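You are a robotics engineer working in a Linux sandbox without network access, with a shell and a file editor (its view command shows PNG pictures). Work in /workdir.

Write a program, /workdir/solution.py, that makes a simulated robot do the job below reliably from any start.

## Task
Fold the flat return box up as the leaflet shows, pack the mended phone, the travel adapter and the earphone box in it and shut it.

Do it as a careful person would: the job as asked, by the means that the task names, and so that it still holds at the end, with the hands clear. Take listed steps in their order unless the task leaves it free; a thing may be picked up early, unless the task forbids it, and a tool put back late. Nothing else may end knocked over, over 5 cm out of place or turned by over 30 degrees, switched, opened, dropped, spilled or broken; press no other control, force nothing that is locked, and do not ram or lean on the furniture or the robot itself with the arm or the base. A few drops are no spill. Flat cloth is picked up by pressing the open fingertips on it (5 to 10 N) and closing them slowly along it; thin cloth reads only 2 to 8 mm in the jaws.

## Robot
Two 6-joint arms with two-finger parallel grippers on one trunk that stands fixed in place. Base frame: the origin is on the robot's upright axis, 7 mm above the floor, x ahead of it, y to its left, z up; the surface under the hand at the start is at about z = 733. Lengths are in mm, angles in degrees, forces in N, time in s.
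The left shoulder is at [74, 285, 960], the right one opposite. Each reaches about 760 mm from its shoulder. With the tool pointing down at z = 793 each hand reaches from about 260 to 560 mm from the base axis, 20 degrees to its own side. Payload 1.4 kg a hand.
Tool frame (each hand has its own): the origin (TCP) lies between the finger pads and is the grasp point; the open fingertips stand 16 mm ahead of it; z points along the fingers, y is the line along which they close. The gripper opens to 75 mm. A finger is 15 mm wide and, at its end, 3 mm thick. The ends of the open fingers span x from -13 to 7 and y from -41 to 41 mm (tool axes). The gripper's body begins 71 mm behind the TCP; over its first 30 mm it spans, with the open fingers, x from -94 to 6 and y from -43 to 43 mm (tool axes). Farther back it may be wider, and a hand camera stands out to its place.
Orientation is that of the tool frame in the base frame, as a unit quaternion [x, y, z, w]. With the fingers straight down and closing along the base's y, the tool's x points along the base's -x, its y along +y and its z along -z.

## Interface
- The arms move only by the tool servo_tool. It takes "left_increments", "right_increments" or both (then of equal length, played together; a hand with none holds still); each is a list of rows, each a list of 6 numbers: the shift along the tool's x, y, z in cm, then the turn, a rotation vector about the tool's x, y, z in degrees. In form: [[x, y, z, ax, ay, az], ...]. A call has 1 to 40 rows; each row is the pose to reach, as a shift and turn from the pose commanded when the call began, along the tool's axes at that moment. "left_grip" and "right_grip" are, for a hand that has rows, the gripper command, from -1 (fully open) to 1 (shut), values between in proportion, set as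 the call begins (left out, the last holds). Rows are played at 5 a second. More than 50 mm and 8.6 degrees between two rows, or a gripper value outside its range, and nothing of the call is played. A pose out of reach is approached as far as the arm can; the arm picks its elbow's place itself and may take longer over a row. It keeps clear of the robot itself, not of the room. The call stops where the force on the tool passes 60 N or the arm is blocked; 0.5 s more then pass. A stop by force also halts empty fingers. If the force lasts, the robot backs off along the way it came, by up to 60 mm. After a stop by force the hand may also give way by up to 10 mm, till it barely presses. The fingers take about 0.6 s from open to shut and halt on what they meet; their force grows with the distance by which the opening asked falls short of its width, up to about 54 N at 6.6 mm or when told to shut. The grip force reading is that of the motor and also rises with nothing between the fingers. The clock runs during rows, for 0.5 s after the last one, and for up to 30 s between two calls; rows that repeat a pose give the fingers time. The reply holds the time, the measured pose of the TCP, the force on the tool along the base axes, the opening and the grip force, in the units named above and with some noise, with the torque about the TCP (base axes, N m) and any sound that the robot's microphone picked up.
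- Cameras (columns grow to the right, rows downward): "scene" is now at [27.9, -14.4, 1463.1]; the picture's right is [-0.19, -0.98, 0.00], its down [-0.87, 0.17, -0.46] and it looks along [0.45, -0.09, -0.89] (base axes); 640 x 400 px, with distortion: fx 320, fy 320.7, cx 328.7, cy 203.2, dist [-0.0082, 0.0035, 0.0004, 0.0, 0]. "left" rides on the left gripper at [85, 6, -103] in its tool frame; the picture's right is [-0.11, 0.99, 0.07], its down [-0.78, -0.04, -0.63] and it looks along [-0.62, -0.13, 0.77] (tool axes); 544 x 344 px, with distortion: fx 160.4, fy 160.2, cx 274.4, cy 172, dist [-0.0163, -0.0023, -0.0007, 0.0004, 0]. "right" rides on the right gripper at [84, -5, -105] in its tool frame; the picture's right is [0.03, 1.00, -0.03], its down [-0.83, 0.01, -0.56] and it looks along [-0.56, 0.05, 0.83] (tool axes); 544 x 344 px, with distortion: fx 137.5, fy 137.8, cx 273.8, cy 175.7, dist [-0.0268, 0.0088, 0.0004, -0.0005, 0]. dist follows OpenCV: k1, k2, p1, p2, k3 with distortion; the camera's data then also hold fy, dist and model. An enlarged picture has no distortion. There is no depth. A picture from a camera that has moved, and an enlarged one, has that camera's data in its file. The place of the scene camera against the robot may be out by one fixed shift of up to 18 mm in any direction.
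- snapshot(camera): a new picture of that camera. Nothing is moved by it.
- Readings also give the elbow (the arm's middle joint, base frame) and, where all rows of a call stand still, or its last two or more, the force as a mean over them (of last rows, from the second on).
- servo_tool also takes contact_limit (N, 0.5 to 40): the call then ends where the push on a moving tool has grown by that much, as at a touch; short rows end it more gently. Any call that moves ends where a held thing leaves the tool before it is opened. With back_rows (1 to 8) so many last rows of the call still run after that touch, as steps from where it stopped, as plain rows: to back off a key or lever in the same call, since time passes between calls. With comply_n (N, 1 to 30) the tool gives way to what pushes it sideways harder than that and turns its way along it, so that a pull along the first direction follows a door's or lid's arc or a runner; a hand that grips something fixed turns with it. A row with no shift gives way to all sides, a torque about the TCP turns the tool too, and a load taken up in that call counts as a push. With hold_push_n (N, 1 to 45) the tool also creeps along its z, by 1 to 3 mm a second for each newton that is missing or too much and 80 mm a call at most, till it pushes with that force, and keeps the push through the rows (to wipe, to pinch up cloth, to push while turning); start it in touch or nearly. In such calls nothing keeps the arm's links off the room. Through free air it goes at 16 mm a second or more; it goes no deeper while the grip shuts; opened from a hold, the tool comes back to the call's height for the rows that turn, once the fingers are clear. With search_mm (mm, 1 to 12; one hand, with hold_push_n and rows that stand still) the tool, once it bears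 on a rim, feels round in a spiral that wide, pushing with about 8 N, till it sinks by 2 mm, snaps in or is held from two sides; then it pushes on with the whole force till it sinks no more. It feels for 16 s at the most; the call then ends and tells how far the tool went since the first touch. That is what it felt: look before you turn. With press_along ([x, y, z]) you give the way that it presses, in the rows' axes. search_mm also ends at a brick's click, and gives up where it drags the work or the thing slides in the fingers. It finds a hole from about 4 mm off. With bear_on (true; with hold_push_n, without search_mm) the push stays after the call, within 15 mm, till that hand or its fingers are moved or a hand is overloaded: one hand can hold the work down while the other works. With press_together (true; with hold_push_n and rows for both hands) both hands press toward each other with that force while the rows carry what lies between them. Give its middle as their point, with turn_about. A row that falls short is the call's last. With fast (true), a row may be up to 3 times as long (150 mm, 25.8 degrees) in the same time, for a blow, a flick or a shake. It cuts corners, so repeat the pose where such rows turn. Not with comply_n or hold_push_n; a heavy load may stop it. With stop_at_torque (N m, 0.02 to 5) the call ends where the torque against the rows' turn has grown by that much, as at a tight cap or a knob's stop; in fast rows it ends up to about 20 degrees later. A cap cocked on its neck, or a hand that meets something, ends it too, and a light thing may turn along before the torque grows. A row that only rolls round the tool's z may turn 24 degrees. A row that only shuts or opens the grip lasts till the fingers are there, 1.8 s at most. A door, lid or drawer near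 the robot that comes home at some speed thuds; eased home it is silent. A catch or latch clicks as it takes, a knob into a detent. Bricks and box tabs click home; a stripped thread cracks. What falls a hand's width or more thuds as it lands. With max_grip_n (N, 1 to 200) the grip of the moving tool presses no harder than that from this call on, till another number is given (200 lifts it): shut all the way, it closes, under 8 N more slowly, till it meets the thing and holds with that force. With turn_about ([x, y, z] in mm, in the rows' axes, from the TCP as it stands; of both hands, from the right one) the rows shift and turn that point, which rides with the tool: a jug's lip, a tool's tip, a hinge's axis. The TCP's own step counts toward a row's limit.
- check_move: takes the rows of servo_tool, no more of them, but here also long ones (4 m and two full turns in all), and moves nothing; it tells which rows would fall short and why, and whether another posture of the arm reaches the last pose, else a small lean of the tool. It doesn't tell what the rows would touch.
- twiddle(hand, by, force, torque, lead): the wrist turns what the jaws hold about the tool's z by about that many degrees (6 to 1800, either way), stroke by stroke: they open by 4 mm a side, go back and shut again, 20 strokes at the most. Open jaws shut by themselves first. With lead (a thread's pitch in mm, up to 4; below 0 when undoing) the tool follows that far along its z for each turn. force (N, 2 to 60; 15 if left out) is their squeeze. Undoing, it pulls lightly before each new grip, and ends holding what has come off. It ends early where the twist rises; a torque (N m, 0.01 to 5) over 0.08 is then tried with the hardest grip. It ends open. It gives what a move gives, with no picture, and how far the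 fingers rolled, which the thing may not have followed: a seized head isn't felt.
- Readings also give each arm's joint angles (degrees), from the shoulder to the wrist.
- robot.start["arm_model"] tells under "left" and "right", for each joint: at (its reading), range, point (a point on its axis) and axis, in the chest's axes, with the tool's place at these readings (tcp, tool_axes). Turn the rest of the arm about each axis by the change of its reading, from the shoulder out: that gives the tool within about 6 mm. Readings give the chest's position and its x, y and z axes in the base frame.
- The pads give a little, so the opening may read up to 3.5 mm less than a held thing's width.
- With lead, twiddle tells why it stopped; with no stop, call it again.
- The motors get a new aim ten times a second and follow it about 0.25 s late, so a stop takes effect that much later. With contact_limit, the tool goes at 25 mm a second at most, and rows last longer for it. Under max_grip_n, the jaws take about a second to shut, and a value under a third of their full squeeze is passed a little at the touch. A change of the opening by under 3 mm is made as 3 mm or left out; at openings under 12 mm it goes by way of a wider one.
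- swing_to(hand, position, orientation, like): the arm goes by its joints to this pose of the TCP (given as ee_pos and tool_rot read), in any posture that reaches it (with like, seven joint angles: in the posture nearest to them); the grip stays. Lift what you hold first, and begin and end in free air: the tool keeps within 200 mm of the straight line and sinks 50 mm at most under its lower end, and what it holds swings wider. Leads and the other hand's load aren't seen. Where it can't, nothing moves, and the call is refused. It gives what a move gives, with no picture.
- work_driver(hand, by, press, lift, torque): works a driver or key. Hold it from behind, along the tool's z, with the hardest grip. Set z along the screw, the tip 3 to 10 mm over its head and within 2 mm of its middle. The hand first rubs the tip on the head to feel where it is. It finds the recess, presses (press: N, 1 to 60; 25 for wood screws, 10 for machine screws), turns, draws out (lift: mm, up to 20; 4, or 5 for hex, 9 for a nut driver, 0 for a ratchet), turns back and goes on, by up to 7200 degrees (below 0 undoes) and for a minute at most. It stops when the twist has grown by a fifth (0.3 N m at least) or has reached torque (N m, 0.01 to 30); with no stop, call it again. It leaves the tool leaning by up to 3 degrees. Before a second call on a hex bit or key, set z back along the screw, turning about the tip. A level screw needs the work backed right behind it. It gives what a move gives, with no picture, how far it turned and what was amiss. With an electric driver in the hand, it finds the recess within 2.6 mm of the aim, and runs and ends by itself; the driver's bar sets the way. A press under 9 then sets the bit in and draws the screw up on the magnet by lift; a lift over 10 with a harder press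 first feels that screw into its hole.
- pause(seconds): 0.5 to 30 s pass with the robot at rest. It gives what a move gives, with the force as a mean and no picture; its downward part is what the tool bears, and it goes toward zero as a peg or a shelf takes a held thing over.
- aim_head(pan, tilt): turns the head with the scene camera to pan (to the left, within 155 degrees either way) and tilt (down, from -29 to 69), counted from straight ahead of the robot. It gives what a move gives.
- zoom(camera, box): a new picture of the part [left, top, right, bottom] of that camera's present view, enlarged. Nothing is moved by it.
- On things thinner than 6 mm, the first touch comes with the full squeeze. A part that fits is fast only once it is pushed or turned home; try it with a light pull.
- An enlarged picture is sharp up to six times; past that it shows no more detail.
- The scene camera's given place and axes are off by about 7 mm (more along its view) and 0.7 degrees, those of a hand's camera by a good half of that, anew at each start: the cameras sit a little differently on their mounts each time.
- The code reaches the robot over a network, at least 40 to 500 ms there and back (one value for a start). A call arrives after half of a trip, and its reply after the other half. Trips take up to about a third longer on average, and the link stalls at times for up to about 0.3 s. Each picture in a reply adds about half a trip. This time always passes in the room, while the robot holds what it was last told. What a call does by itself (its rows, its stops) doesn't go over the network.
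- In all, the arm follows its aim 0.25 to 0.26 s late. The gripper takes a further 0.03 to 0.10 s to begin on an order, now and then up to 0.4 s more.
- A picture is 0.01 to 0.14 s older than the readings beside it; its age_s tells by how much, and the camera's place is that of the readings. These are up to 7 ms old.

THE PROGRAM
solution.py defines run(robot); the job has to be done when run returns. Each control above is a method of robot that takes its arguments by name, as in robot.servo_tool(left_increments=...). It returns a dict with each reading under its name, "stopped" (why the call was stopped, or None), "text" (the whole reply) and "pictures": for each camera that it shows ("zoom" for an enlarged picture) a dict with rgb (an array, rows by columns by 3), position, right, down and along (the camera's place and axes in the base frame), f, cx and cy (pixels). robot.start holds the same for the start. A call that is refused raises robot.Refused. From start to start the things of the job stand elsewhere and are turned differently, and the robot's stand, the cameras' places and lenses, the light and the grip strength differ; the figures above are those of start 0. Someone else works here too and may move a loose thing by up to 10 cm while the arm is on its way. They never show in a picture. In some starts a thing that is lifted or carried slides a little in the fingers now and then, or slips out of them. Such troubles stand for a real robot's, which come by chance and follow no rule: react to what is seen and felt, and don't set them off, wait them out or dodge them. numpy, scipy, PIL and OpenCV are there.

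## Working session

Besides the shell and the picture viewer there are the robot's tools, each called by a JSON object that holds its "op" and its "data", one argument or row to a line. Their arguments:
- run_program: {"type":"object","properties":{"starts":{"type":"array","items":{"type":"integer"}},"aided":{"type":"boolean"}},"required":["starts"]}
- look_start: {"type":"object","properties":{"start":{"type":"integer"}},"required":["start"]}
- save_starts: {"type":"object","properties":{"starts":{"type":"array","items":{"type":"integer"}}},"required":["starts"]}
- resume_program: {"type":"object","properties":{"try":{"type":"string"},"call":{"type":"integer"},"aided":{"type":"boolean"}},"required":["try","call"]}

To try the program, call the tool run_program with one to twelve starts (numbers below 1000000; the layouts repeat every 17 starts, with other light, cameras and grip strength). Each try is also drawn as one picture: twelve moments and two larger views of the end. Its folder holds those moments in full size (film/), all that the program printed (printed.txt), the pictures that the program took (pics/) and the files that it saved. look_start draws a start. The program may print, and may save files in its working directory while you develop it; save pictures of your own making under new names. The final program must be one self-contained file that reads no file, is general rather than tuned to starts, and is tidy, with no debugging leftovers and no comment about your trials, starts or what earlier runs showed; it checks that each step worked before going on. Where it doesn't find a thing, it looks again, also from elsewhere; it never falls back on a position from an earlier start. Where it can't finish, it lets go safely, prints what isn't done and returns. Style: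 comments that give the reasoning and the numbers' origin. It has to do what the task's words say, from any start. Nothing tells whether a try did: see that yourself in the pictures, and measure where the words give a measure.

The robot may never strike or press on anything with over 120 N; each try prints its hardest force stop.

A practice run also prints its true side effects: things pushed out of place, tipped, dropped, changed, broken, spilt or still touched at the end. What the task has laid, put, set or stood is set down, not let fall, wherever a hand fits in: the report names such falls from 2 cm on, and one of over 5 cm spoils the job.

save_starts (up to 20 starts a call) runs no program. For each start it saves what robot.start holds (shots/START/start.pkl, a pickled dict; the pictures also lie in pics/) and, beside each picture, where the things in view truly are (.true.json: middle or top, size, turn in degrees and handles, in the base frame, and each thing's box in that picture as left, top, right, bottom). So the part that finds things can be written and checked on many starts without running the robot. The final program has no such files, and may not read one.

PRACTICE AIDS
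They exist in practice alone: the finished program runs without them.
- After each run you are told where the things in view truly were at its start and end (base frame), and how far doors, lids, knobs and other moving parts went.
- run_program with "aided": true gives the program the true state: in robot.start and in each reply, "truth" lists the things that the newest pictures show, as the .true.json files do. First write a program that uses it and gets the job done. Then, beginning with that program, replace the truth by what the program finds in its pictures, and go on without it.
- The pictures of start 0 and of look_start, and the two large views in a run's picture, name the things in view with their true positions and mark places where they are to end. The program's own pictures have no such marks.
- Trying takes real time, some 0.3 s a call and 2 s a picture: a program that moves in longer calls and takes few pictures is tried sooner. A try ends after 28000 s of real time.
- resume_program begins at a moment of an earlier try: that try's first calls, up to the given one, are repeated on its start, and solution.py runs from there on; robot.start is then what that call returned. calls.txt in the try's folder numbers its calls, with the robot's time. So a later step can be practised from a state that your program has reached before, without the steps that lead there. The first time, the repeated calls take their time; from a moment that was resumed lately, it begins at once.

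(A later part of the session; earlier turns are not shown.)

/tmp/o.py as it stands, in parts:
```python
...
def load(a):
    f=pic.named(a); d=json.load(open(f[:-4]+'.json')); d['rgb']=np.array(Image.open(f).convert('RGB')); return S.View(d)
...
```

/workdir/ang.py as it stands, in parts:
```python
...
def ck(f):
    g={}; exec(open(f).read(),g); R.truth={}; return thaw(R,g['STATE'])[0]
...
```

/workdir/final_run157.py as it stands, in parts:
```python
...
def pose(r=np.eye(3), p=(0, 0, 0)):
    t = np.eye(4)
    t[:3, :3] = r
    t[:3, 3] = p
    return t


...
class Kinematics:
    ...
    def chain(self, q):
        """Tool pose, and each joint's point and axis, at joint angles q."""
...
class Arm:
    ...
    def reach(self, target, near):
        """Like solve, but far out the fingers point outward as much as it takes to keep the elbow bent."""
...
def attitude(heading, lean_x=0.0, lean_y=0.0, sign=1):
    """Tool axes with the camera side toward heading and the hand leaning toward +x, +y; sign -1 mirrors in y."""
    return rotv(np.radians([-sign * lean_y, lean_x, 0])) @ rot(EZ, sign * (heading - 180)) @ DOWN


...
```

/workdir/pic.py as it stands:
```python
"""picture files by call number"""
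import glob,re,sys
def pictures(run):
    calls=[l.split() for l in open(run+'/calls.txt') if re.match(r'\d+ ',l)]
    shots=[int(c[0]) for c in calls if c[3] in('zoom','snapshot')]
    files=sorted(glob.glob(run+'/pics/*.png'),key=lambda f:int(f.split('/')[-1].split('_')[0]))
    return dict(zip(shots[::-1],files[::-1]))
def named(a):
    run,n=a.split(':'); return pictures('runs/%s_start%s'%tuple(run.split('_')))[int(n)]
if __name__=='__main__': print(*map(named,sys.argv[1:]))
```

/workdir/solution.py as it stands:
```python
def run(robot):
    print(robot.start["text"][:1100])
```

View /workdir/runs/158_start170/film.png

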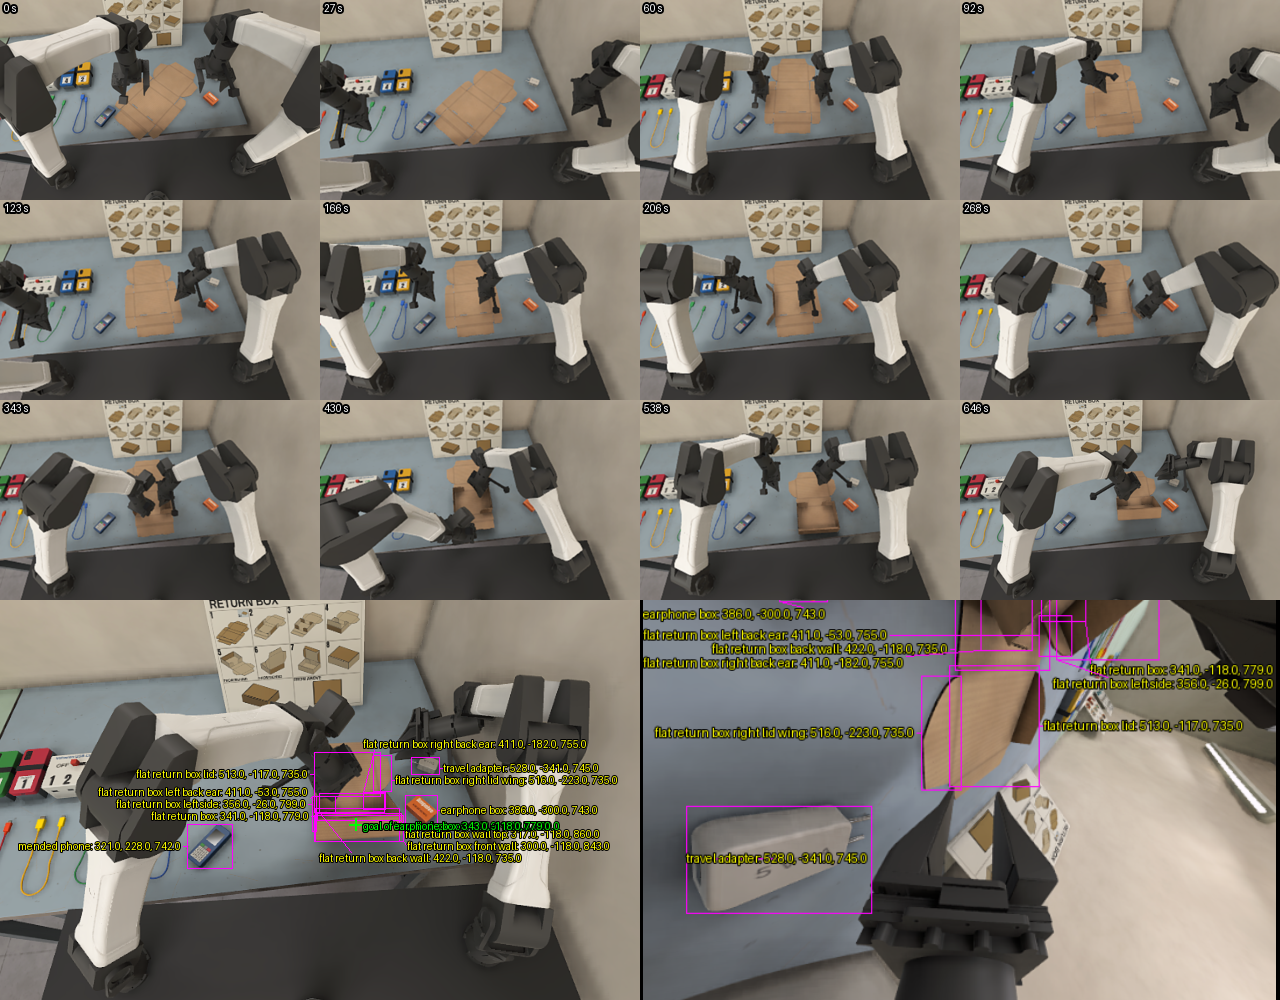

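```bash
cd /workdir && cat src/dev.py b.sh; cat src/kin.py | sed -n '1,200p' | grep -n "def \|^[A-Z]" ; grep -n "PLAN" src/eyes.py | head
```

```text
import pickle, time, traceback, base64, zlib, io, sys
DRY=FINE=SPOIL=False; TRIES=3; LAST=99
class Rec:
    """dev only: records calls"""
    def __init__(s, robot):
        s.r=robot; s.start=robot.start; s.Refused=robot.Refused; s.log=[]; s.truth={}; s.upd(robot.start); s.txt=[]; s.n=0; s.looks=[]; s.said=''
    def upd(s,r):
        s.seen=set()
        for t in r.get('truth') or []:
            n=t['name'].replace('flat return box ','').replace('flat return box','box'); s.truth[n]=t; s.seen.add(n)
    def __getattr__(s,n):
        f=getattr(s.r,n)
        def g(**k):
            s.n+=1; r=f(**k); s.log.append((n,k,{k:v for k,v in r.items() if k!='pictures'},s.n)); s.upd(r); return r
        return g
    def note(s,*a):
        s.txt.append('%d '%s.n+' '.join(str(np.round(x,1).tolist()).replace(' ','') if isinstance(x,(np.ndarray,float)) else str(x) for x in a))
    def save(s):
        pickle.dump(s.log,open('log.pkl','wb')); pickle.dump(s.looks,open('looks.pkl','wb')); open('notes.txt','w').write('\n'.join(s.txt)+'\n')
TN={'front':'front wall','top':'wall top','inner':'inner wall','back':'back wall','flap':'lid flap','left wing':'left lid wing','right wing':'right lid wing','phone':'mended phone'}
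I=lambda v:','.join('%d'%round(x) for x in v)
ab=lambda n:''.join(w[0] for w in n.split()) if ' ' in n else n
def boxT(J,raw=False):
    b=J.robot.truth['box']; R=rot(EZ,b['yaw']+90); t=np.radians(b['tilt']); T=pose(R,np.array(b['centre'])-R@[71.5*(1-np.cos(t)),0,1.5+71.5*np.sin(t)])
    return T if raw else J.W@T
def trueA(J):
    T=J.robot.truth; A={n:T[TN.get(n,n)]['now'] for n in FOLDS if TN.get(n,n) in T}; A['rock']=T['box']['tilt']; A['back']=A.get('back',0)-A['rock']; return A
def _zero(J):
    if 'box' in J.robot.truth: J.W=J.box@inv(boxT(J,1)); J.robot.note('blank',I(J.box[:3,3]),int(yaw_of(J.box)),'off',I(J.box[:3,3]-boxT(J,1)[:3,3]))
def _say(J,tag,a=None):
    G=J.rig; x=[]
    if hasattr(J,'W'):
        d=inv(J.box)@boxT(J); A=trueA(J); old=J.__dict__.setdefault('_old',{}); ch={n:v for n,v in A.items() if abs(v-old.get(n,0))>(0.5 if FINE else 2)}; old.update(ch)
        off=np.r_[d[:2,3],yaw_of(d)]; x=[('%s=%.1f' if FINE else '%s=%.0f')%(ab(n),v) for n,v in ch.items()]+(['BOX '+I(off)] if abs(off).max()>2.5 else [])
        for it in(PHONE,ADAPTER,EARPHONES):
            t=J.robot.truth.get(TN.get(it.name,it.name))
            if t:
                if np.abs(np.subtract(t['centre'],old.setdefault(it.name,t['centre']))).max()>1: x.append('%s@%s y%d t%d'%(ab(it.name),I(apply(inv(boxT(J,1)),t['centre'])),t['yaw']-yaw_of(boxT(J,1)),t['tilt'])); old[it.name]=t['centre']
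    J.robot.note(' '+tag,*([a.name[0],I(J.tip(a)),'F',I(J.box[:3,:3].T@a.force)]+['w%.0f'%a.width]*int(a.width>1) if a else []),*x,G.heard[J.__dict__.get('_h',0):]); J._h=len(G.heard)
def _saw(J,scene,close,box,angles,folds,guess):
    R=J.robot; aided=hasattr(J,'W'); A=trueA(J) if aided else {}; d=inv(boxT(J) if aided else J.box)@box
    R.looks.append(dict(n=R.n,views=[(s.view.given,s.view.pose) for s in [scene]+close],pal=dict(J.palettes),box0=J.box,guess=guess,folds=folds,box=box,angles=angles,T=boxT(J) if aided else None,A=A))
    bad=aided and (max(abs(d[0,3]),abs(d[1,3]),2*abs(yaw_of(d)))>3 or any(abs(angles[n]-A.get(n,0))>9 for n in folds))
    R.note('LOOK!' if bad else ' look','%.2f'%scene.misfit(box,angles),I([*d[:2,3],yaw_of(d)]),*['%s %.0f'%(ab(n),angles[n])+('/%.0f'%A[n] if n in A else '') for n in folds])
def _spotted(J,tag,item,match,place):
    t=J.robot.truth.get(TN.get(item.name,item.name))
    J.robot.note(' '+tag,ab(item.name),'%.2f'%match,I([*apply(inv(place)@J.W,t['centre'])[:2],(yaw_of(place)-t['yaw']+90)%180-90]) if t else I([*(inv(J.box)@place)[:2,3],yaw_of(inv(J.box)@place)]))
def _trouble(J):
    J.robot.note('AT',*[f.name+':%d'%f.lineno for f in traceback.extract_tb(sys.exc_info()[2])[1:]])
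Worker.say=_say; Worker.saw=_saw; Worker.zero=_zero; Worker.spotted=_spotted; Worker.trouble=_trouble
def freeze(J,i):
    class P(pickle.Pickler):
        def persistent_id(s,o):
            if o is J.robot: return 'robot'
            if isinstance(o,type) and globals().get(o.__name__) is o and o.__name__!='Rotation': return o.__name__
            if isinstance(o,np.ndarray) and o.size>200000: return 'none'
    f=io.BytesIO(); P(f).dump((J,i,J.robot.n,J.robot.truth)); open('ck_%02d_%d.txt'%(i,J.robot.n),'w').write('\nSTATE=%r\n'%base64.b64encode(zlib.compress(f.getvalue())))
def thaw(robot,state):
    class U(pickle.Unpickler):
        def persistent_load(s,n): return robot if n=='robot' else globals().get(n)
    J,i,robot.n,T=U(io.BytesIO(zlib.decompress(base64.b64decode(state)))).load(); robot.truth={**T,**robot.truth}; J.table.__dict__.setdefault('brown',np.uint8(J.table.taken&(PLAN[...,0]>680))); return J,i
def main(robot):
    J,first=thaw(robot,STATE) if 'STATE' in globals() else (Job(robot),0)
    if 'HOOK' in globals(): first=HOOK(J)
    for i,(what,*step) in list(enumerate(J.steps()))[first:]:
        if i>first: freeze(J,i)
        if i>LAST: break
        robot.note(' #',i,step[0].__name__,I([*J.box[:2,3],yaw_of(J.box)]))
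        if J.persist(*step): robot.note('GAVE UP',i,what); break
    else: robot.note('DONE')
    J.withdraw(); J.zoom(J.box[:3,3]+(30,0,30),180); J.say('end'); freeze(J,i)
def run(robot):
    R=Rec(robot)
    try: main(R)
    except Exception:
        e=sys.exc_info(); R.note('EXC %r '%e[1]+' '.join(f.name+':%d'%f.lineno for f in traceback.extract_tb(e[2])))
    R.save()
#!/bin/bash
# b.sh settings [ck] : apply /tmp/e.py if present, then build; a failure leaves an empty program
cd /workdir; ( if [ -f /tmp/e.py ]; then PYTHONPATH=. python3 /tmp/e.py && mv /tmp/e.py /tmp/e_done.py; fi ) && ./mk.sh "$@" && echo built || echo "def run(robot): raise SystemError" > solution.py
3:Three things shape the program.
11:Lengths are in mm, angles in degrees, forces in N; a pose is a 4 x 4 matrix. Points of the box come from the die-cut.
12:Headings and leans of a hand are those that keep its body and camera off the raised panels and off the other hand.
25:EX, EY, EZ = np.eye(3)
28:def unit(v):
33:def rotv(v):
38:def rot(axis, deg):
42:def rotvec_of(m):
46:def pose(r=np.eye(3), p=(0, 0, 0)):
53:def inv(t):
57:def apply(t, pts):
63:def turn_about(axis, point, deg):
72:def blend(a, b, s):
77:def gap(a, b):
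83:def shifted(t, by):
87:def flat_pose(x, y, z, yaw):
94:def yaw_of(t):
98:REAL = [0, 1, 3, 4, 5, 6]      # the third of the seven joint readings is a dummy
104:    def __init__(self, model, chest):
112:    def chain(self, q):
122:    def forward(self, q):
125:    def jacobian(self, q):
129:    def inverse(self, target, q):
143:    def margin(self, q):
88:PLAN = grid(np.arange(120, 940, CELL), np.arange(-600, 601, CELL))       # the table as seen from above
99:    return np.linalg.norm(PLAN[..., :2] - place[:2, 3], axis=-1) < radius
103:    return (np.abs(apply(inv(place), PLAN)[..., :2]) < (half_x, half_y)).all(-1)
157:        pixels = self.view.project(PLAN + z * EZ)
210:            matches.append((score[cell] * where[cell], *PLAN[cell][:2], yaw))
```

```bash
cd /workdir && cp final_run157.py solution.py && sed -n '98,146p' src/kin.py; sed -n '84,112p' src/eyes.py; ls shots | tr '\n' ' '; ls -d runs/15[0-6]* | tr '\n' ' '; cat t7.py | head -40
```

```text
REAL = [0, 1, 3, 4, 5, 6]      # the third of the seven joint readings is a dummy


class Kinematics:
    """One arm as robot.start["arm_model"] describes it, in the base frame."""

    def __init__(self, model, chest):
        self.at = np.array(model["at"])[REAL]
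        self.range = np.array(model["range"])[REAL]
        self.point = np.array(model["point"])[REAL] + chest
        self.axis = np.array([unit(model["axis"][i]) for i in REAL])
        axes = Rotation.from_matrix(np.array(model["tool_axes"]).T).as_matrix()
        self.tool = pose(axes, np.array(model["tcp"]) + chest)

    def chain(self, q):
        """Tool pose, and each joint's point and axis, at joint angles q."""
        t, points, axes = np.eye(4), [], []
        for p, a, d in zip(self.point, self.axis, np.radians(q - self.at)):
            points.append(t[:3, :3] @ p + t[:3, 3])
            axes.append(t[:3, :3] @ a)
            r = rotv(a * d)
            t = t @ pose(r, p - r @ p)
        return t @ self.tool, np.array(points), np.array(axes)

    def forward(self, q):
        return self.chain(q)[0]

    def jacobian(self, q):
        t, points, axes = self.chain(q)
        return t, np.vstack([np.cross(axes, t[:3, 3] - points).T, axes.T])

    def inverse(self, target, q):
        """Joint angles near q that give the pose (ranges are not applied), or None."""
        q = np.array(q, float)
        w = np.array([1, 1, 1, 200, 200, 200.0])          # a radian counts as the length of the hand
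        for _ in range(20):
            t, j = self.jacobian(q)
            e = np.r_[target[:3, 3] - t[:3, 3], cv2.Rodrigues(target[:3, :3] @ t[:3, :3].T)[0].ravel()] * w
            if np.abs(e).max() < 0.02:
                return q
            j = j * w[:, None]
            step = np.degrees(np.linalg.solve(j.T @ j + 4.0 * np.eye(6), j.T @ e))
            q += step * min(1.0, 20.0 / np.abs(step).max())
        return None

    def margin(self, q):
        """Degrees left to the nearest joint stop."""
        return -90.0 if q is None else float(np.minimum(q - self.range[:, 0], self.range[:, 1] - q).min())
    return np.stack([*np.meshgrid(xs, ys, indexing="ij"), np.zeros((len(xs), len(ys)))], -1)


CELL = 4.0
PLAN = grid(np.arange(120, 940, CELL), np.arange(-600, 601, CELL))       # the table as seen from above
AROUND = grid(*[np.arange(-340, 341, CELL)] * 2)


def depth_in(yaw, x0, x1, half_width):
    """How deep each cell around the origin lies within a turned rectangle (below 0: outside)."""
    x, y, _ = np.moveaxis(AROUND @ rot(EZ, yaw), -1, 0)
    return np.minimum(np.minimum(x - x0, x1 - x), half_width - np.abs(y))


def around(place, radius):
    return np.linalg.norm(PLAN[..., :2] - place[:2, 3], axis=-1) < radius


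def within(place, half_x, half_y):
    return (np.abs(apply(inv(place), PLAN)[..., :2]) < (half_x, half_y)).all(-1)


def summed(image, kernel):
    return cv2.filter2D(np.float32(image), -1, np.float32(kernel), borderType=cv2.BORDER_CONSTANT)


def palette(view, z):
    """The table's tone in this camera, and how much warmer and redder the card is: the bluest parts ahead are table."""
    pixels = view.project(grid(np.arange(340, 720, CELL), np.arange(-450, 450, CELL)) + z * EZ)
0 1 10 11 12 13 14 15 16 2 3 4 5 6 7 8 9 runs/150_start117 runs/151_start117 runs/152_start117 runs/153_start122 runs/153_start123 runs/153_start124 runs/153_start125 runs/153_start126 runs/153_start127 runs/153_start130 runs/153_start131 runs/153_start132 runs/153_start134 runs/154_start122 runs/154_start134 runs/155_start134 runs/155_start139 runs/155_start151 runs/156_start134 runs/156_start140 runs/156_start142 runs/156_start168 from ang import *
J=ck('runs/116_start82/ck_16_416.txt'); arm=J.rig.left; z=J.box[2,3]
for x,y,slope in ((417,-5,37),(420,-5,43),(432,-35,40),(445,-35,40),(400,20,40)):
    J.box=flat_pose(x,y,z,0); out=[]
    for sh in (14,25,35,45):
        t=shifted(J.astride(arm,slope,0,14,-10),sh*EX); q=arm.reach(t,arm.reach(J.at(attitude(90,-14,25),(150,170,130)),arm.q))
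        if q is None: out.append('-'); continue
        T=arm.true_pose(q); E=apply(inv(T)@J.box@panel_poses({'back':slope,'flap':56})['flap'],[(293.5,v,0) for v in range(-30,73,6)]); E=E[(E[:,0]<7)&(E[:,0]>-8-1.28*(16-E[:,2]))]
        out.append('tilt %.0f gap %.0f m %.0f'%(gap(T,t)[1],36-E[:,1].max(),arm.margin(q)))
    print(x,y,slope,*out,sep=' | ')
for n,k,rep,i in pickle.load(open('runs/116_start84/log.pkl','rb')):
    if i==79: print({a:b for a,b in k.items() if 'incr' not in a},len(k['right_increments'])); print(np.round(k['right_increments'][4::2],1).tolist()); print(np.round(k['left_increments'][4::2],1).tolist()); print([l for l in rep['text'].splitlines() if 'hear' in l or 'stop' in l])
```

```bash
cd /workdir && python3 - <<'E'
import glob,pickle,re,collections
for f in sorted(glob.glob('runs/1[2-5][0-9]_*/log.pkl')):
    try: L=pickle.load(open(f,'rb'))
    except Exception as e: continue
    out=[]
    for n,k,r,i in L:
        m=re.findall(r'the [a-z ]+ (?:leant|struck|touch|hit)[^\n]*',r.get('text',''))
        if m: out.append((i,m[0][:60]))
    if out: print(f,out[:4],len(out))
E
```

```text
runs/121_start85/log.pkl [(208, 'the right forearm leant on something, up to 4 N'), (230, 'the right forearm leant on something, up to 6 N'), (231, 'the right forearm leant on something, up to 7 N'), (232, 'the right forearm leant on something, up to 5 N')] 38
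runs/129_start94/log.pkl [(31, 'the right forearm leant on something, up to 4 N'), (34, 'the right forearm leant on something, up to 5 N'), (36, 'the right forearm leant on something, up to 5 N'), (40, 'the right forearm leant on something, up to 4 N')] 18
runs/130_start94/log.pkl [(34, 'the right forearm leant on something, up to 5 N'), (36, 'the right forearm leant on something, up to 5 N'), (44, 'the right forearm leant on something, up to 4 N'), (46, 'the right forearm leant on something, up to 5 N')] 73
runs/135_start102/log.pkl [(175, 'the right forearm leant on something, up to 5 N'), (176, 'the right forearm leant on something, up to 6 N'), (179, 'the right forearm leant on something, up to 4 N'), (206, 'the right forearm leant on something, up to 5 N')] 50
runs/142_start113/log.pkl [(252, 'the right forearm leant on something, up to 5 N'), (253, 'the right forearm leant on something, up to 5 N'), (296, 'the right forearm leant on something, up to 4 N'), (297, 'the right forearm leant on something, up to 4 N')] 8
```

```bash
cd /workdir && cat ang.py | head -30; python3 - <<'E'
from ang import *
import glob,pickle,re,collections
for f in sorted(glob.glob('runs/*/log.pkl'),key=lambda f:int(f.split('/')[1].split('_')[0])):
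    if int(f.split('/')[1].split('_')[0])<100: continue
    try: L=pickle.load(open(f,'rb'))
    except Exception as e: continue
    out=collections.OrderedDict()
    for n,k,r,i in L:
        m=re.findall(r'the ([a-z ]+) leant on something, up to (\d+)',r.get('text',''))
        if m:
            h=m[0][0].split()[0]
            key=(m[0][0],tuple(int(round(v/25)*25) for v in r[h+'_ee_pos']))
            out.setdefault(key,[]).append((i,int(m[0][1]),r[h+'_elbow']))
    s=int(f.split('start')[1].split('/')[0])
    if out:
        print(f,'layout',s%17)
        for k,v in list(out.items())[:6]: print('   ',k,len(v),'max',max(x[1] for x in v),v[0])
E
```

```text
"""true angles at a checkpoint: ang.py STEP runs.."""
exec(''.join(open('src/'+n+'.py').read() for n in 'kin model eyes table arm worker job dev'.split()))
import glob
class R: truth={}; n=0; note=print
def ck(f):
    g={}; exec(open(f).read(),g); R.truth={}; return thaw(R,g['STATE'])[0]
if __name__=='__main__':
  for f in sum([sorted(glob.glob('runs/%s_*/ck_%02d*'%(a,int(sys.argv[1])))) for a in sys.argv[2:]],[]):
    J=ck(f); A=trueA(J); print(f[5:].split('/')[0],*['%s %.1f(%.0f)'%(ab(n),A[n],J.angles[n]) for n in('left side','right side','left wing','right wing','back','flap')])
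runs/110_start77/log.pkl layout 9
    ('right forearm', (250, -375, 925)) 1 max 4 (242, 4, [67.9, -303.0, 1223.9])
runs/121_start85/log.pkl layout 0
    ('right forearm', (250, -375, 925)) 32 max 7 (208, 4, [62.2, -300.9, 1223.1])
    ('right forearm', (500, -50, 775)) 1 max 5 (236, 5, [266.1, -206.8, 1124.8])
    ('right forearm', (325, -50, 775)) 1 max 4 (277, 4, [165.0, -213.0, 1197.1])
    ('right forearm', (325, -100, 825)) 1 max 5 (295, 5, [186.9, -220.0, 1189.0])
    ('right forearm', (525, -350, 825)) 1 max 4 (338, 4, [323.0, -285.9, 1063.0])
    ('right forearm', (400, -300, 825)) 1 max 5 (373, 5, [158.9, -300.0, 1211.9])
runs/129_start94/log.pkl layout 9
    ('right forearm', (250, -375, 925)) 15 max 7 (31, 4, [79.1, -306.9, 1224.1])
    ('right forearm', (425, -50, 775)) 1 max 6 (69, 6, [238.0, -207.0, 1152.1])
    ('right forearm', (450, -100, 825)) 1 max 5 (161, 5, [266.8, -197.9, 1119.0])
    ('right forearm', (425, 25, 775)) 1 max 6 (170, 6, [262.0, -183.9, 1114.9])
runs/130_start94/log.pkl layout 9
    ('right forearm', (250, -375, 925)) 61 max 9 (34, 5, [78.1, -307.0, 1223.8])
    ('right forearm', (425, -50, 775)) 1 max 6 (69, 6, [237.0, -206.0, 1153.0])
    ('right forearm', (425, -100, 825)) 2 max 8 (162, 8, [266.1, -197.9, 1121.1])
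    ('right forearm', (425, 25, 775)) 1 max 6 (171, 6, [263.1, -181.9, 1114.0])
    ('right forearm', (450, -75, 825)) 1 max 7 (224, 7, [276.8, -194.0, 1102.9])
    ('right forearm', (500, 0, 775)) 2 max 6 (233, 6, [272.9, -178.1, 1098.0])
runs/135_start102/log.pkl layout 0
    ('right forearm', (250, -375, 925)) 43 max 7 (175, 5, [60.2, -300.0, 1223.0])
    ('right forearm', (450, -50, 775)) 1 max 4 (179, 4, [275.1, -190.1, 1104.1])
    ('right forearm', (425, -100, 825)) 1 max 6 (210, 6, [260.0, -198.0, 1127.1])
    ('right forearm', (500, -50, 775)) 1 max 5 (245, 5, [266.8, -206.9, 1123.3])
    ('right forearm', (325, -100, 825)) 1 max 4 (307, 4, [193.0, -216.0, 1186.1])
    ('right forearm', (525, -350, 825)) 1 max 5 (354, 5, [322.9, -286.0, 1062.0])
runs/142_start113/log.pkl layout 11
    ('right forearm', (250, -375, 900)) 8 max 5 (252, 5, [66.1, -301.9, 1224.0])
```

```bash
cd /workdir && cat > wall.py <<'E'
from ang import *
import glob,pickle,re,collections
def ends(J):
    top=J.table.top; xs=PLAN[:,0,0]; ys=PLAN[0,:,1]; rows=[i for i in range(len(xs)) if 400<=xs[i]<=650 and top[i].any()]
    return [np.polyfit(xs[rows],[f(ys[top[i]>0]) for i in rows],1) for f in (np.min,np.max)]
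if __name__=='__main__':
  seen=collections.defaultdict(int)
  rows=[]
  for f in sorted(glob.glob('runs/*/log.pkl'),key=lambda f:-int(f.split('/')[1].split('_')[0])):
    run=f.split('/')[1]; s=int(run.split('start')[1]); cks=sorted(glob.glob('runs/%s/ck_*'%run))
    if int(run.split('_')[0])<108 or len(cks)<12 or (seen[s%17]>=2 and s%17 not in(0,9,11)): continue
    try: J=ck(cks[3])
    except Exception as e: print(run,repr(e)[:50]); continue
    seen[s%17]+=1
    r_,l_=ends(J); L=pickle.load(open(f,'rb')); best={True:[],False:[]}
    for n,k,r,i in L:
        if 'right_joint angles' not in r: continue
        q=np.array(r['right_joint angles'])[REAL]; t,p,a=J.rig.right.kin.chain(q)
        d=[np.polyval(r_,v[0])-v[1] for v in p[2:5]]
        best['leant' in r['text']].append((max(d),int(np.argmax(d))+2,i,r['right_ee_pos']))
    m=max(best[False]); 
    rows.append((s%17,run,'end@250 %.0f @500 %.0f'%(np.polyval(r_,250),np.polyval(r_,500)),'left %.0f'%np.polyval(l_,400),'free max %.0f p%d at %s'%(m[0],m[1],I(m[3])),'LEANT max %.0f'%max(best[True])[0] if best[True] else ''))
  for r in sorted(rows): print(*r)
  print(np.round(J.rig.right.kin.chain(np.array([-11.6,59.8,72.9,41.6,31.8,-6.8]))[1]))
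  a=J.rig.right; q=a.reach(pose(attitude(195,sign=-1),(250,-375,930)),a.q); print(np.round(q),np.round(a.kin.chain(q)[1]))
E
python3 wall.py
```

```text
0 110_start68 end@250 -453 @500 -439 left 600 free max -48 p4 at 251,-376,930 
0 121_start85 end@250 -437 @500 -421 left 600 free max -23 p4 at 247,-382,924 LEANT max -23
0 135_start102 end@250 -439 @500 -422 left 600 free max -25 p4 at 247,-381,927 LEANT max -25
1 113_start69 end@250 -528 @500 -539 left 600 free max -114 p4 at 246,-392,916 
1 121_start86 end@250 -533 @500 -547 left 600 free max -126 p4 at 259,-371,794 
2 130_start87 end@250 -516 @500 -531 left 538 free max -86 p4 at 408,-427,763 
2 142_start104 end@250 -516 @500 -538 left 542 free max -92 p4 at 407,-425,759 
3 121_start88 end@250 -455 @500 -432 left 600 free max -47 p4 at 250,-376,930 
3 155_start139 end@250 -441 @500 -419 left 600 free max -27 p4 at 250,-375,926 
4 121_start89 end@250 -460 @500 -478 left 600 free max -57 p4 at 236,-379,909 
4 156_start140 end@250 -463 @500 -481 left 592 free max -64 p4 at 266,-376,913 
5 121_start90 end@250 -444 @500 -449 left 507 free max -40 p4 at 252,-384,918 
6 129_start91 end@250 -509 @500 -496 left 600 free max -78 p4 at 485,-411,768 
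6 156_start142 end@250 -506 @500 -492 left 539 free max -85 p4 at 486,-412,768 
7 130_start92 end@250 -476 @500 -482 left 542 free max -75 p4 at 239,-378,936 
7 142_start109 end@250 -483 @500 -489 left 538 free max -83 p4 at 251,-377,930 
8 129_start93 end@250 -509 @500 -492 left 600 free max -103 p4 at 232,-378,933 
8 142_start110 end@250 -507 @500 -489 left 595 free max -100 p4 at 247,-378,928 
9 110_start77 end@250 -443 @500 -414 left 600 free max -29 p4 at 250,-376,925 LEANT max -29
9 130_start94 end@250 -438 @500 -410 left 600 free max -24 p4 at 259,-377,917 LEANT max -23
9 142_start111 end@250 -449 @500 -420 left 600 free max -39 p4 at 252,-376,931 
10 115_start78 end@250 -520 @500 -531 left 600 free max -115 p4 at 264,-374,929 
10 135_start95 end@250 -523 @500 -531 left 526 free max -123 p4 at 253,-368,913 
11 116_start79 end@250 -436 @500 -436 left 600 free max -32 p4 at 246,-375,913 
11 130_start96 end@250 -442 @500 -440 left 600 free max -36 p4 at 250,-375,916 
11 142_start113 end@250 -432 @500 -426 left 600 free max -20 p4 at 257,-382,910 LEANT max -20
12 130_start97 end@250 -454 @500 -425 left 600 free max -28 p4 at 249,-389,924 
12 142_start114 end@250 -478 @500 -450 left 600 free max -69 p4 at 251,-376,930 
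13 135_start98 end@250 -465 @500 -488 left 600 free max -63 p4 at 235,-382,917 
13 142_start115 end@250 -480 @500 -508 left 600 free max -90 p4 at 252,-375,930 
14 116_start82 end@250 -461 @500 -448 left 592 free max -41 p4 at 261,-390,908 
14 135_start99 end@250 -458 @500 -444 left 589 free max -35 p4 at 235,-390,920 
15 156_start134 end@250 -485 @500 -502 left 539 free max -79 p4 at 226,-379,926 
15 156_start168 end@250 -485 @500 -499 left 557 free max -76 p4 at 245,-382,917 
16 116_start84 end@250 -469 @500 -453 left 600 free max -64 p4 at 251,-376,931 
16 135_start101 end@250 -442 @500 -427 left 600 free max -30 p4 at 254,-391,910 
[[  60. -300.  919.]
 [  80. -304.  960.]
 [ 303. -350. 1093.]
 [ 519. -394.  971.]
 [ 565. -404.  901.]
 [ 535. -367.  879.]]
[-21.  -2. 120.  64.  89.  -8.] [[  60. -300.  919.]
 [  79. -307.  960.]
 [  68. -303. 1224.]
 [ 297. -392. 1164.]
 [ 332. -405. 1089.]
 [ 295. -390. 1055.]]
```

```bash
cd /workdir && cat > wall2.py <<'E'
from wall import *
ext=collections.defaultdict(list)
for run in ('156_start134','156_start140','156_start142','142_start109','142_start110','142_start111','142_start114','135_start102','135_start95','142_start113','135_start101','121_start86'):
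    cks=sorted(glob.glob('runs/%s/ck_*'%run)); L=pickle.load(open('runs/%s/log.pkl'%run,'rb')); Js=[(int(c.split('_')[-1][:-4]),ck(c)) for c in cks]; Js.sort(key=lambda x:x[0])
    names=[l.split()[3] for l in open('runs/%s/notes.txt'%run) if ' # ' in l]
    lo=0; ys=[]
    for name,(hi,J) in zip(names,Js):
        ys.append('%d'%J.box[1,3])
        for n,k,r,i in L:
            if lo<i<=hi and 'right_increments' in k and r['right_ee_pos'][2]<900:
                t,p,a=J.rig.right.kin.chain(np.array(r['right_joint angles'])[REAL])
                ext[name].append((round(J.box[1,3]-p[3:5,1].min()),round(J.box[1,3]),round(p[4,0]),round(p[3:5,1].min())))
        lo=hi
    print(run,int(run.split('start')[1])%17,*ys)
for k,v in ext.items(): print(k,max(v),min(v,key=lambda x:x[3]),max(x for x in v if x[1]<=min(y[1] for y in v)+10))
E
python3 wall2.py; sed -n '81,172p;627,675p' src/job.py
```

```text
156_start134 15 -51 -51 -43 -46 -25 -28 -23 -20 -10 -68 -53 -41 -41 -49 -60 -21 -21 -21 19
156_start140 4 -1 -1 -1 -3 -2 -5 -5 -3 0 -34 -34 -28 -31 -31 -31 1 1 1 4
156_start142 6 -9 -9 -10 -13 -12 -15 -15 -13 -17 -31 -30 -20 -24 -23 -6 -7 -7 -7 9
142_start109 7 -10 -10 -10 -10 -11 -12 -10 -9 -6 -3 -5 -5 -2 -7 -7 -7 -2
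142_start110 8 -30 -23 -25 -24 -26 -24 -23 41 -5 -4 -4 -10 0 -31 -31 -31 69
142_start111 9 0 0 1 1 0 0 1 18 12 12 11 11 12 -1 -1 -1 3
142_start114 12 -4 -5 -5 -4 -6 -6 -5 0 -10 -5 -8 -8 -6 -5 -5 -5 3
135_start102 0 0 2 0 0 0 0 1 9 -5 -2 -4 -5 0 -6 -6 -6 70
135_start95 10 -38 -33 -36 -31 -33 -32 -29 -9 -31 -31 -36 -44 -25 -34 -34 -34 4
142_start113 11 -3 -3 -3 -2 -4 -4 -2 -1 -5 0 -4 -4 -3 -4 -4 -4 80
135_start101 16 -3 0 0 0 0 -1 0 6 -13 -12 -14 -14 -11 -5 -5 -5 102
121_start86 1 -64 -64 -60 -60 -61 -61 -59 -51 -98 -92 -93 -100 -97 -77 39 39 -31
square_up (407, -10, 316, -417) (407, -10, 316, -417) (273, -64, 365, -338)
side_up (275, -14, 502, -289) (269, -61, 513, -329) (269, -61, 513, -329)
ear_in (242, -15, 508, -258) (228, -62, 516, -290) (228, -62, 519, -289)
front_up (400, -17, 316, -418) (400, -17, 316, -418) (130, -51, 453, -181)
room_for_wings (384, -32, 315, -416) (384, -32, 315, -416) (95, -68, 388, -163)
back_up (113, -53, 520, -166) (93, -98, 525, -192) (93, -98, 525, -192)
wing_in (397, -20, 318, -417) (397, -20, 318, -417) (306, -94, 542, -400)
flap_in (410, -6, 316, -416) (409, -6, 316, -416) (85, -97, 351, -183)
pack (450, 39, 319, -411) (410, -7, 315, -417) (106, -78, 405, -184)
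shut (426, 9, 315, -417) (426, 9, 315, -417) (252, -32, 468, -284)
stand_tray (392, -24, 316, -416) (392, -24, 316, -416) (392, -24, 316, -416)
    def square_up(self):
        """Lay the blank square to the robot, and calibrate the arms there."""
        self.find_blank()
        if not self.is_at(self.square_place(), 15, 8, 6):
            self.calibrate(SURVEY_POSES[:3])
            self.lay_square()
            self.find_blank()
        self.calibrate(SURVEY_POSES)
        return self.is_at(self.square_place(), 25, 25, 10)

    def square_place(self):
        """A blank that lies the wrong way round stays so until it has a raised side to be carried by."""
        return self.table.station(*FOR_SIDES, 0 if self.facing > 0 else 180)

    def lay_square(self):
        to = self.square_place()
        for down in (0, 0, 4, 0):
            if not self.is_at(to, 12, 8, 5):
                self.release()
                self.shove(to, down)

    def shove(self, to, down):
        """Move the blank between two fingertips at its side edges: from above, they may grip it less than the table does.

        They bear on the table with down (N): sticky ones follow best without, slippery ones may need it to keep the edges.
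        """
        rig, arms = self.rig, self.rig.arms

        def beside(arm, x, y=155, z=0):
            return self.at(attitude(180, 0, 3, arm.sign), (x, arm.sign * y, z))

        def merit(x):
            return min(min(30, self.table.room(beside(arm, x)[:3, 3])) * self.can_reach(arm, beside(arm, x)) for arm in arms) - abs(x) / 20
        x, before = max(range(-80, 81, 20), key=merit), self.box
        self.travel({arm: beside(arm, x, z=40) for arm in arms}, height=40)
        self.look()
        if self.is_at(before, 8, 8, 4):
            rig.move({arm: beside(arm, x, z=-6) for arm in arms}, speed=45, dwell=1)
            squeeze = {arm: self.along((0, -9.0 * arm.sign, 0)) for arm in arms}
            rig.move({arm: [arm.stay(), beside(arm, x, 143, self.tip(arm)[2])] for arm in arms},
                     push={arm: [-5 * EZ, squeeze[arm] - 3.5 * EZ] for arm in arms}, speed=25, dwell=1)
            self.say("squeeze", arms[0]); self.say("squeeze", arms[1])  # DEV
            motion = [blend(self.box, to, s) @ inv(self.box) for s in np.linspace(0.1, 1, 10)]
            rig.move({arm: [m @ arm.goal for m in motion] for arm in arms},
                     push={arm: [m[:3, :3] @ squeeze[arm] - down * EZ for m in motion] for arm in arms}, speed=45, dwell=1)
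            self.box = to
            rig.insist(arms, dict.fromkeys(arms, NO_PUSH), FLAT)
            self.say("shoved", arms[0]); self.say("shoved", arms[1])  # DEV
            rig.move({arm: [shifted(arm.stay(), self.along((0, y * arm.sign, z))) for y, z in ((0, 0), (8, 8), (12, 45))] for arm in arms},
                     push=dict.fromkeys(arms, NO_PUSH), speed=60)
            self.look()

    def make_room(self, x0, x1, half_width):
        """Set aside an item that lies where the folding fingers go: it would block them, or be pushed onto the card.

        The folding may succeed without, so this step gives way after a few attempts.
        """
        if self.attempt > 3:
            return True
        self.survey()
        middle, half = self.box @ pose(p=((x0 + x1) / 2, 0, 0)), np.array([(x1 - x0) / 2, half_width])
        sight, near = self.zoom(middle[:3, 3], 290), (self.table.top > 0) & within(middle, *(half + 60))
        for item in (PHONE, ADAPTER, EARPHONES):
            match, place = sight.find_item(item, self.box[2, 3], near)
            lie = (inv(middle) @ place)[:2]
            overlap = half - np.abs(lie[:, 3]) + np.abs(lie[:, :2]) @ item.size[:2] / 2
            self.spotted("room " + I(overlap), item, match, place)  # DEV
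            if match > item.match and overlap.min() > 0 and self.set_aside(item, place, np.sign(lie[1, 3]) * overlap[1]):
                return False
        return True

    def set_aside(self, item, place, outward):
        """Move an item at least so far outward, to a place with 22 mm free all round for the fingers. Returns whether it did."""
        chosen = self.choose_grasp(item, place)
        if not chosen:
            return False
        arm, grasp, _ = chosen
        half = np.array(item.size[:2]) / 2 + (item.pins, 0)
        barred = (self.table.taken & ~within(place, *(half + 22))) | (self.table.top == 0)          # but for itself and its shadow
        for more, forward in product((30, 10), (0, -30, 30, -60, 60)):
            by = self.box[:3, :3] @ (forward, outward + more * np.sign(outward), 0)
            if self.within_reach(arm, shifted(grasp, by)) and not barred[within(shifted(place, by), *(half + 22))].any():
                self.pick(item, place, arm, grasp)
                self.rig.carrying = True
                try:
                    self.rig.move({arm: [shifted(arm.goal, 12 * EZ), shifted(arm.goal, by + 12 * EZ)]}, speed=50, dwell=1)
                finally:
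                    self.put_down(arm)
                return True
        return False

    # ------------------------------------------------------------ leaflet 2: the sides
    def within_reach(self, arm, target):
        """Whether the hand gets to this very pose, from above, with the elbow still bent enough to correct it."""
        q = arm.solve(target)
        return q is not None and q[2] > 42 and all(self.can_reach(arm, shifted(target, h * EZ)) for h in (0, 70))

    def has_room(self, target):
        """Whether the hand's camera and the corners of its body keep off the open box and the walls."""
        parts = apply(target, [(90, 0, -122), (-95, 40, -60), (-95, -40, -60), (0, 45, -60), (0, -45, -60)])
        x, y, z = apply(inv(self.box), parts).T
        on_box = (np.abs(y) < 105) & (np.abs(x - 85) < 175) & (z < np.interp(x, (70, 190), (65, 180)))
        return not on_box.any() and self.table.between_ends(parts)

    def choose_grasp(self, item, place):
        """The arm, the pose of its fingers across the item's width, and how far the hand leans toward its camera.

        About 15 degrees of that lean will keep the fingers' backs off the tray's side; more, or a roll, extends the reach.
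        A roll raises one fingertip, which must still get 5 mm below the item's top. None if there is no such grasp.
        """
        arms = sorted(self.rig.arms, key=lambda arm: -arm.sign * place[1, 3])
        rolls = np.linspace(-1, 1, 7) * np.degrees(np.arcsin((item.size[2] - 5) / (item.size[1] + 18)))
        leans = sorted(product(range(-20, 40, 7), rolls), key=lambda a: abs(a[0] - 16) + 2 * abs(a[1]))
        for arm, (pitch, roll) in product(arms, leans):
            for turned in sorted((place, place @ flat_pose(0, 0, 0, 180)), key=lambda t: t[0, 0] - arm.sign * t[1, 0]):
                grasp = turned @ tip_at(rot(EX, roll) @ attitude(0, pitch), (-4, 0, GRASP_HEIGHT))
                if self.within_reach(arm, grasp) and self.has_room(grasp):
                    return arm, grasp, pitch
        return None

    def draw_nearer(self, item, place):
        """Hook the fingertips over an item's far edge and slide it toward the shoulder."""
        arm = self.rig.left if place[1, 3] > self.box[1, 3] else self.rig.right
        way = unit((arm.kin.point[0] - place[:3, 3]) * FLAT)
        to_edge = 0.5 / np.max(np.abs(way @ place[:3, :2]) / item.size[:2])
        behind = flat_pose(*(place[:3, 3] - (to_edge + 15) * way), np.degrees(np.arctan2(way[1], way[0])))
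        # The more the hand leans, the farther it reaches; a roll, body outward, then keeps its camera off the table.
        for lean, roll in product(range(15, 64, 3), (0, 30, 55)):
            hook = behind @ tip_at(attitude(0, lean) @ rot(EZ, -arm.sign * roll), (0, 0, 7))
            camera_is_clear = apply(hook, (85, 0, -103))[2] > place[2, 3] + 16
            if camera_is_clear and self.within_reach(arm, hook) and self.has_room(hook):
                self.travel({arm: shifted(hook, 40 * EZ)}, grip=0)
                self.rig.move({arm: hook}, push={arm: -2 * EZ}, speed=40, dwell=1)
                self.say("hook %d %d" % (lean, roll), arm)  # DEV
                self.rig.move({arm: shifted(hook, 95 * way)}, push={arm: 2 * (way - EZ)}, speed=45, dwell=1)
                self.say("drawn", arm)  # DEV
                self.let_up(arm, (0, 0, 50))
                return
        raise Failed(f"the {item.name} is out of reach")

    def pick(self, item, place, arm, grasp):
```

```bash
cd /workdir && sed -n '1,83p;113,175p' src/eyes.py; python3 - <<'E'
import pic
p=pic.pictures('runs/157_start170'); print([(k,v.split('/')[-1][:-4]) for k,v in sorted(p.items()) if 'scene' in v or k<12 or 205<k<230])
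E
cat runs/157_start170/pics/320_scene.json
```

```text
# ---------------------------------------------------------------- cameras
class View:
    """A picture with its lens and the pose of its camera (x right, y down, z along)."""

    def __init__(self, picture):
        self.rgb = np.asarray(picture["rgb"], np.float32)
        self.f = np.array([picture["f"], picture.get("fy", picture["f"])], float)
        self.centre = np.array([picture["cx"], picture["cy"]], float)
        self.dist = np.array(picture.get("dist", np.zeros(5)), float)
        axes = np.array([picture["right"], picture["down"], picture["along"]], float).T
        self.given = pose(Rotation.from_matrix(axes).as_matrix(), picture["position"])
        self.pose = self.given
        self.size = np.array(self.rgb.shape[1::-1])

    def project(self, points, camera=None):
        """Pixels of points; those behind the camera or far outside its view come out far off the picture."""
        c = apply(inv(self.pose if camera is None else camera), points)
        z = np.maximum(c[..., 2], 1e-3)
        x, y = c[..., 0] / z, c[..., 1] / z
        k1, k2, p1, p2 = self.dist[:4]
        r2 = np.minimum(x * x + y * y, 6.0)
        k = 1 + k1 * r2 + k2 * r2 * r2
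        near = r2 < 6.0
        return np.stack([x * k + near * (2 * p1 * x * y + p2 * (r2 + 2 * x * x)),
                         y * k + near * (2 * p2 * x * y + p1 * (r2 + 2 * y * y))], -1) * self.f + self.centre

    def inside(self, pixels, border=2):
        return ((pixels > border) & (pixels < self.size - 1 - border)).all(-1)


def sample(image, pixels):
    p = np.clip(pixels, -10, 3000).astype(np.float32)
    return cv2.remap(image, p[..., 0], p[..., 1], cv2.INTER_LINEAR, borderMode=cv2.BORDER_REPLICATE)


def twist(v):
    """A small motion from three shifts (mm) and three turns (degrees)."""
    return pose(rotv(np.radians(v[3:6])), v[:3])


def tone_of(rgb):
    """Warmth (log red/blue), greenness and log brightness: a colour cast or the light only shifts these."""
    r, g, b = np.moveaxis(np.log(cv2.GaussianBlur(rgb, (0, 0), 0.8) + 8), -1, 0)
    return np.stack([r - b, g - (r + b) / 2, (r + g + b) / 3], -1)


def ramp(x, low, high):
    """0 at low, 1 at high and level beyond: a soft threshold."""
    return np.clip((x - low) / (high - low), 0, 1)


def disc(radius):
    return cv2.getStructuringElement(cv2.MORPH_ELLIPSE, (2 * int(radius) + 1,) * 2)


def silhouette(shape, solids):
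    """Mask of convex solids, each given by the pixels of its corners."""
    mask = np.zeros(shape, np.uint8)
    for corners in solids:
        cv2.fillConvexPoly(mask, cv2.convexHull(np.int32(np.clip(corners, -1500, 2000) * 16)), 1, shift=4)
    return mask


def masked_sum(image, mask):
    return cv2.mean(image, mask)[0] * cv2.countNonZero(mask)


def search(score, guess, bounds, rounds=45):
    """Maximise a score of many parameter sets at once; where it is indifferent, stay near the guess."""
    guess, bounds = np.array(guess, float), np.array(bounds, float)
    span = bounds[:, 1] - bounds[:, 0]

    def cost(p):
        return 60 * (((p.T - guess) / span) ** 2).sum(1) - score(p)
    start = np.clip(guess, bounds[:, 0] + 0.01, bounds[:, 1] - 0.01)
    best = differential_evolution(cost, bounds, x0=start, popsize=10, maxiter=rounds, tol=0, mutation=(0.4, 0.9), recombination=0.8,
                                  seed=0, polish=False, vectorized=True, updating="deferred")
    return best.x, -best.fun


def grid(xs, ys):
    tones = sample(tone_of(view.rgb), pixels)[view.inside(pixels)]
    table = np.median(tones[tones[:, 0] < np.percentile(tones[:, 0], 50)], 0)
    warmth, green, _ = (tones - table).T
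    card = (warmth > 0.42) & (warmth < 1.1)
    return table, np.median(np.r_[0.6, warmth[card]]), np.median(np.r_[0.23, (warmth / 2 - green)[card]])


def box_solids(view, box, angles):
    return [view.project(apply(box @ t, CORNERS[name])) for name, t in panel_poses(angles).items()]


class Sight:
    """A picture sorted by colour against the blue-grey table, which fills much of every picture."""

    def __init__(self, view, table, card, red, lookalikes=0, from_hand=False):
        self.view = view
        tone = tone_of(view.rgb)
        near = (np.abs(tone - table) < (0.11, 0.06, 0.4)).all(-1)
        warmth, green, light = np.moveaxis(np.float32(tone - (np.median(tone[near], 0) if near.mean() > 0.05 else table)), -1, 0)
        self.tone = np.dstack([warmth, green, light])
        # Grey things (arms, floor, adapter) are about 0.22 warmer than the table, the card about 0.6.
        self.table = ramp(np.abs(warmth), 0.16, 0.09) * ramp(np.abs(green), 0.1, 0.05) * ramp(light, -0.6, -0.4) * ramp(light, 0.3, 0.18)
        hue = green / np.maximum(warmth, 0.1)         # red -0.3, orange -0.1 to 0.2, yellow 0.35
        self.card = ramp(warmth / card, 0.5, 0.7) * ramp(warmth / card, 2.1, 1.8) * (1 - lookalikes)
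        # Half the card's warmth is right for its blurred rim, but a beige floor has up to 0.7 of it too.
        self.card *= cv2.dilate(ramp(warmth / card, 0.73, 0.85), disc(2))
        # Orange has 0.2 more red against green than card. Glare halves that, but makes it lighter than any card.
        glare = ramp(light - np.percentile(np.r_[0, light[self.card > 0.9]], 90), 0.1, 0.25)
        orange = ramp(warmth / 2 - green - red + 0.07 * glare, 0.07, 0.14) * ramp(np.abs(hue - 0.03), 0.27, 0.2)
        self.colour = {"blue": ramp(warmth, -0.09, -0.18),
                       "orange": orange,
                       "white": ramp(light, -0.1, 0.12) * (1 - self.table) * (1 - self.card) * ramp(np.abs(warmth - 0.25), 0.25, 0.15)}
        # The earphone box's blurred rim has the card's colour, and its shadow and lettering would pass for cut edges.
        carton = cv2.dilate(cv2.erode(np.uint8(orange * (1 - self.card) > 0.6), disc(3)), disc(16)) * (not from_hand)
        # What is neither card nor table may hide the card, so it hardly counts against it.
        # But from a hand only dark fingers hide it: what is light there is floor, wall or leaflet.
        behind = 0.3 * from_hand * ramp(light, -0.4, -0.2) * (1 - self.card)
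        self.evidence = np.float32(1.05 * self.card * (1 - carton * orange) - 0.95 * np.maximum(self.table, behind) - 0.05)
        # The open flutes make a cut edge a dark line.
        lines = cv2.morphologyEx(light, cv2.MORPH_BLACKHAT, disc(5)) * (1 - carton)
        self.flutes = cv2.GaussianBlur(np.float32(ramp(lines, 0.05, 0.45) * cv2.dilate(self.card, disc(3))), (0, 0), 1.5)

    def from_above(self, image, z):
        """The image on the cells of the plan, taken to lie at height z."""
        pixels = self.view.project(PLAN + z * EZ)
        return sample(np.float32(image), pixels) * self.view.inside(pixels)

    def unexplained(self, box, angles, edged):
        """The dark lines, less those of panels that are known to lie flat on the table: a raised edge may line up with them."""
        known = np.zeros_like(self.flutes)
        for name, t in panel_poses(angles).items():
            if name not in edged and np.allclose(t, np.eye(4)):
                for point in self.view.project(apply(box, CUT_EDGES[name][:, :3])):
                    cv2.circle(known, np.int32(np.clip(point, -99, 3000)).tolist(), 4, 0.7, -1)
        return self.flutes * (1 - known)

    def box_score(self, boxes, angles, edged, flutes):
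        """For a stack of poses and angles: card covered less table covered, plus cut edges that lie on dark lines."""
        view, poses = self.view, panel_poses(angles)
        total = np.array([masked_sum(self.evidence, silhouette(self.card.shape, c)) for c in zip(*box_solids(view, boxes, angles))])
        for name in [n for n in edged if len(CUT_EDGES.get(n, ()))]:
            t, edge = boxes @ poses[name], CUT_EDGES[name]
            points = apply(t, edge[:, :3])
[(4, '005_scene'), (5, '006_zoom'), (7, '009_left'), (9, '011_left'), (11, '014_left'), (32, '041_scene'), (69, '088_scene'), (202, '240_scene'), (211, '249_zoom'), (212, '250_scene'), (213, '251_zoom'), (214, '252_scene'), (223, '261_zoom'), (227, '266_zoom'), (277, '320_scene'), (287, '330_scene'), (297, '340_scene'), (307, '350_scene'), (316, '359_scene')]
{"position": [31.9, -5.5, 1465.4], "right": [-0.0695, -0.9976, 0.0], "down": [-0.873, 0.0608, -0.4839], "along": [0.4827, -0.0336, -0.8751], "f": 313.2, "cx": 317.0, "cy": 205.8, "fy": 313.0, "dist": [0.0117, -0.0104, -0.0024, 0.0005, 0], "model": "radial", "age_s": 0.042}
```

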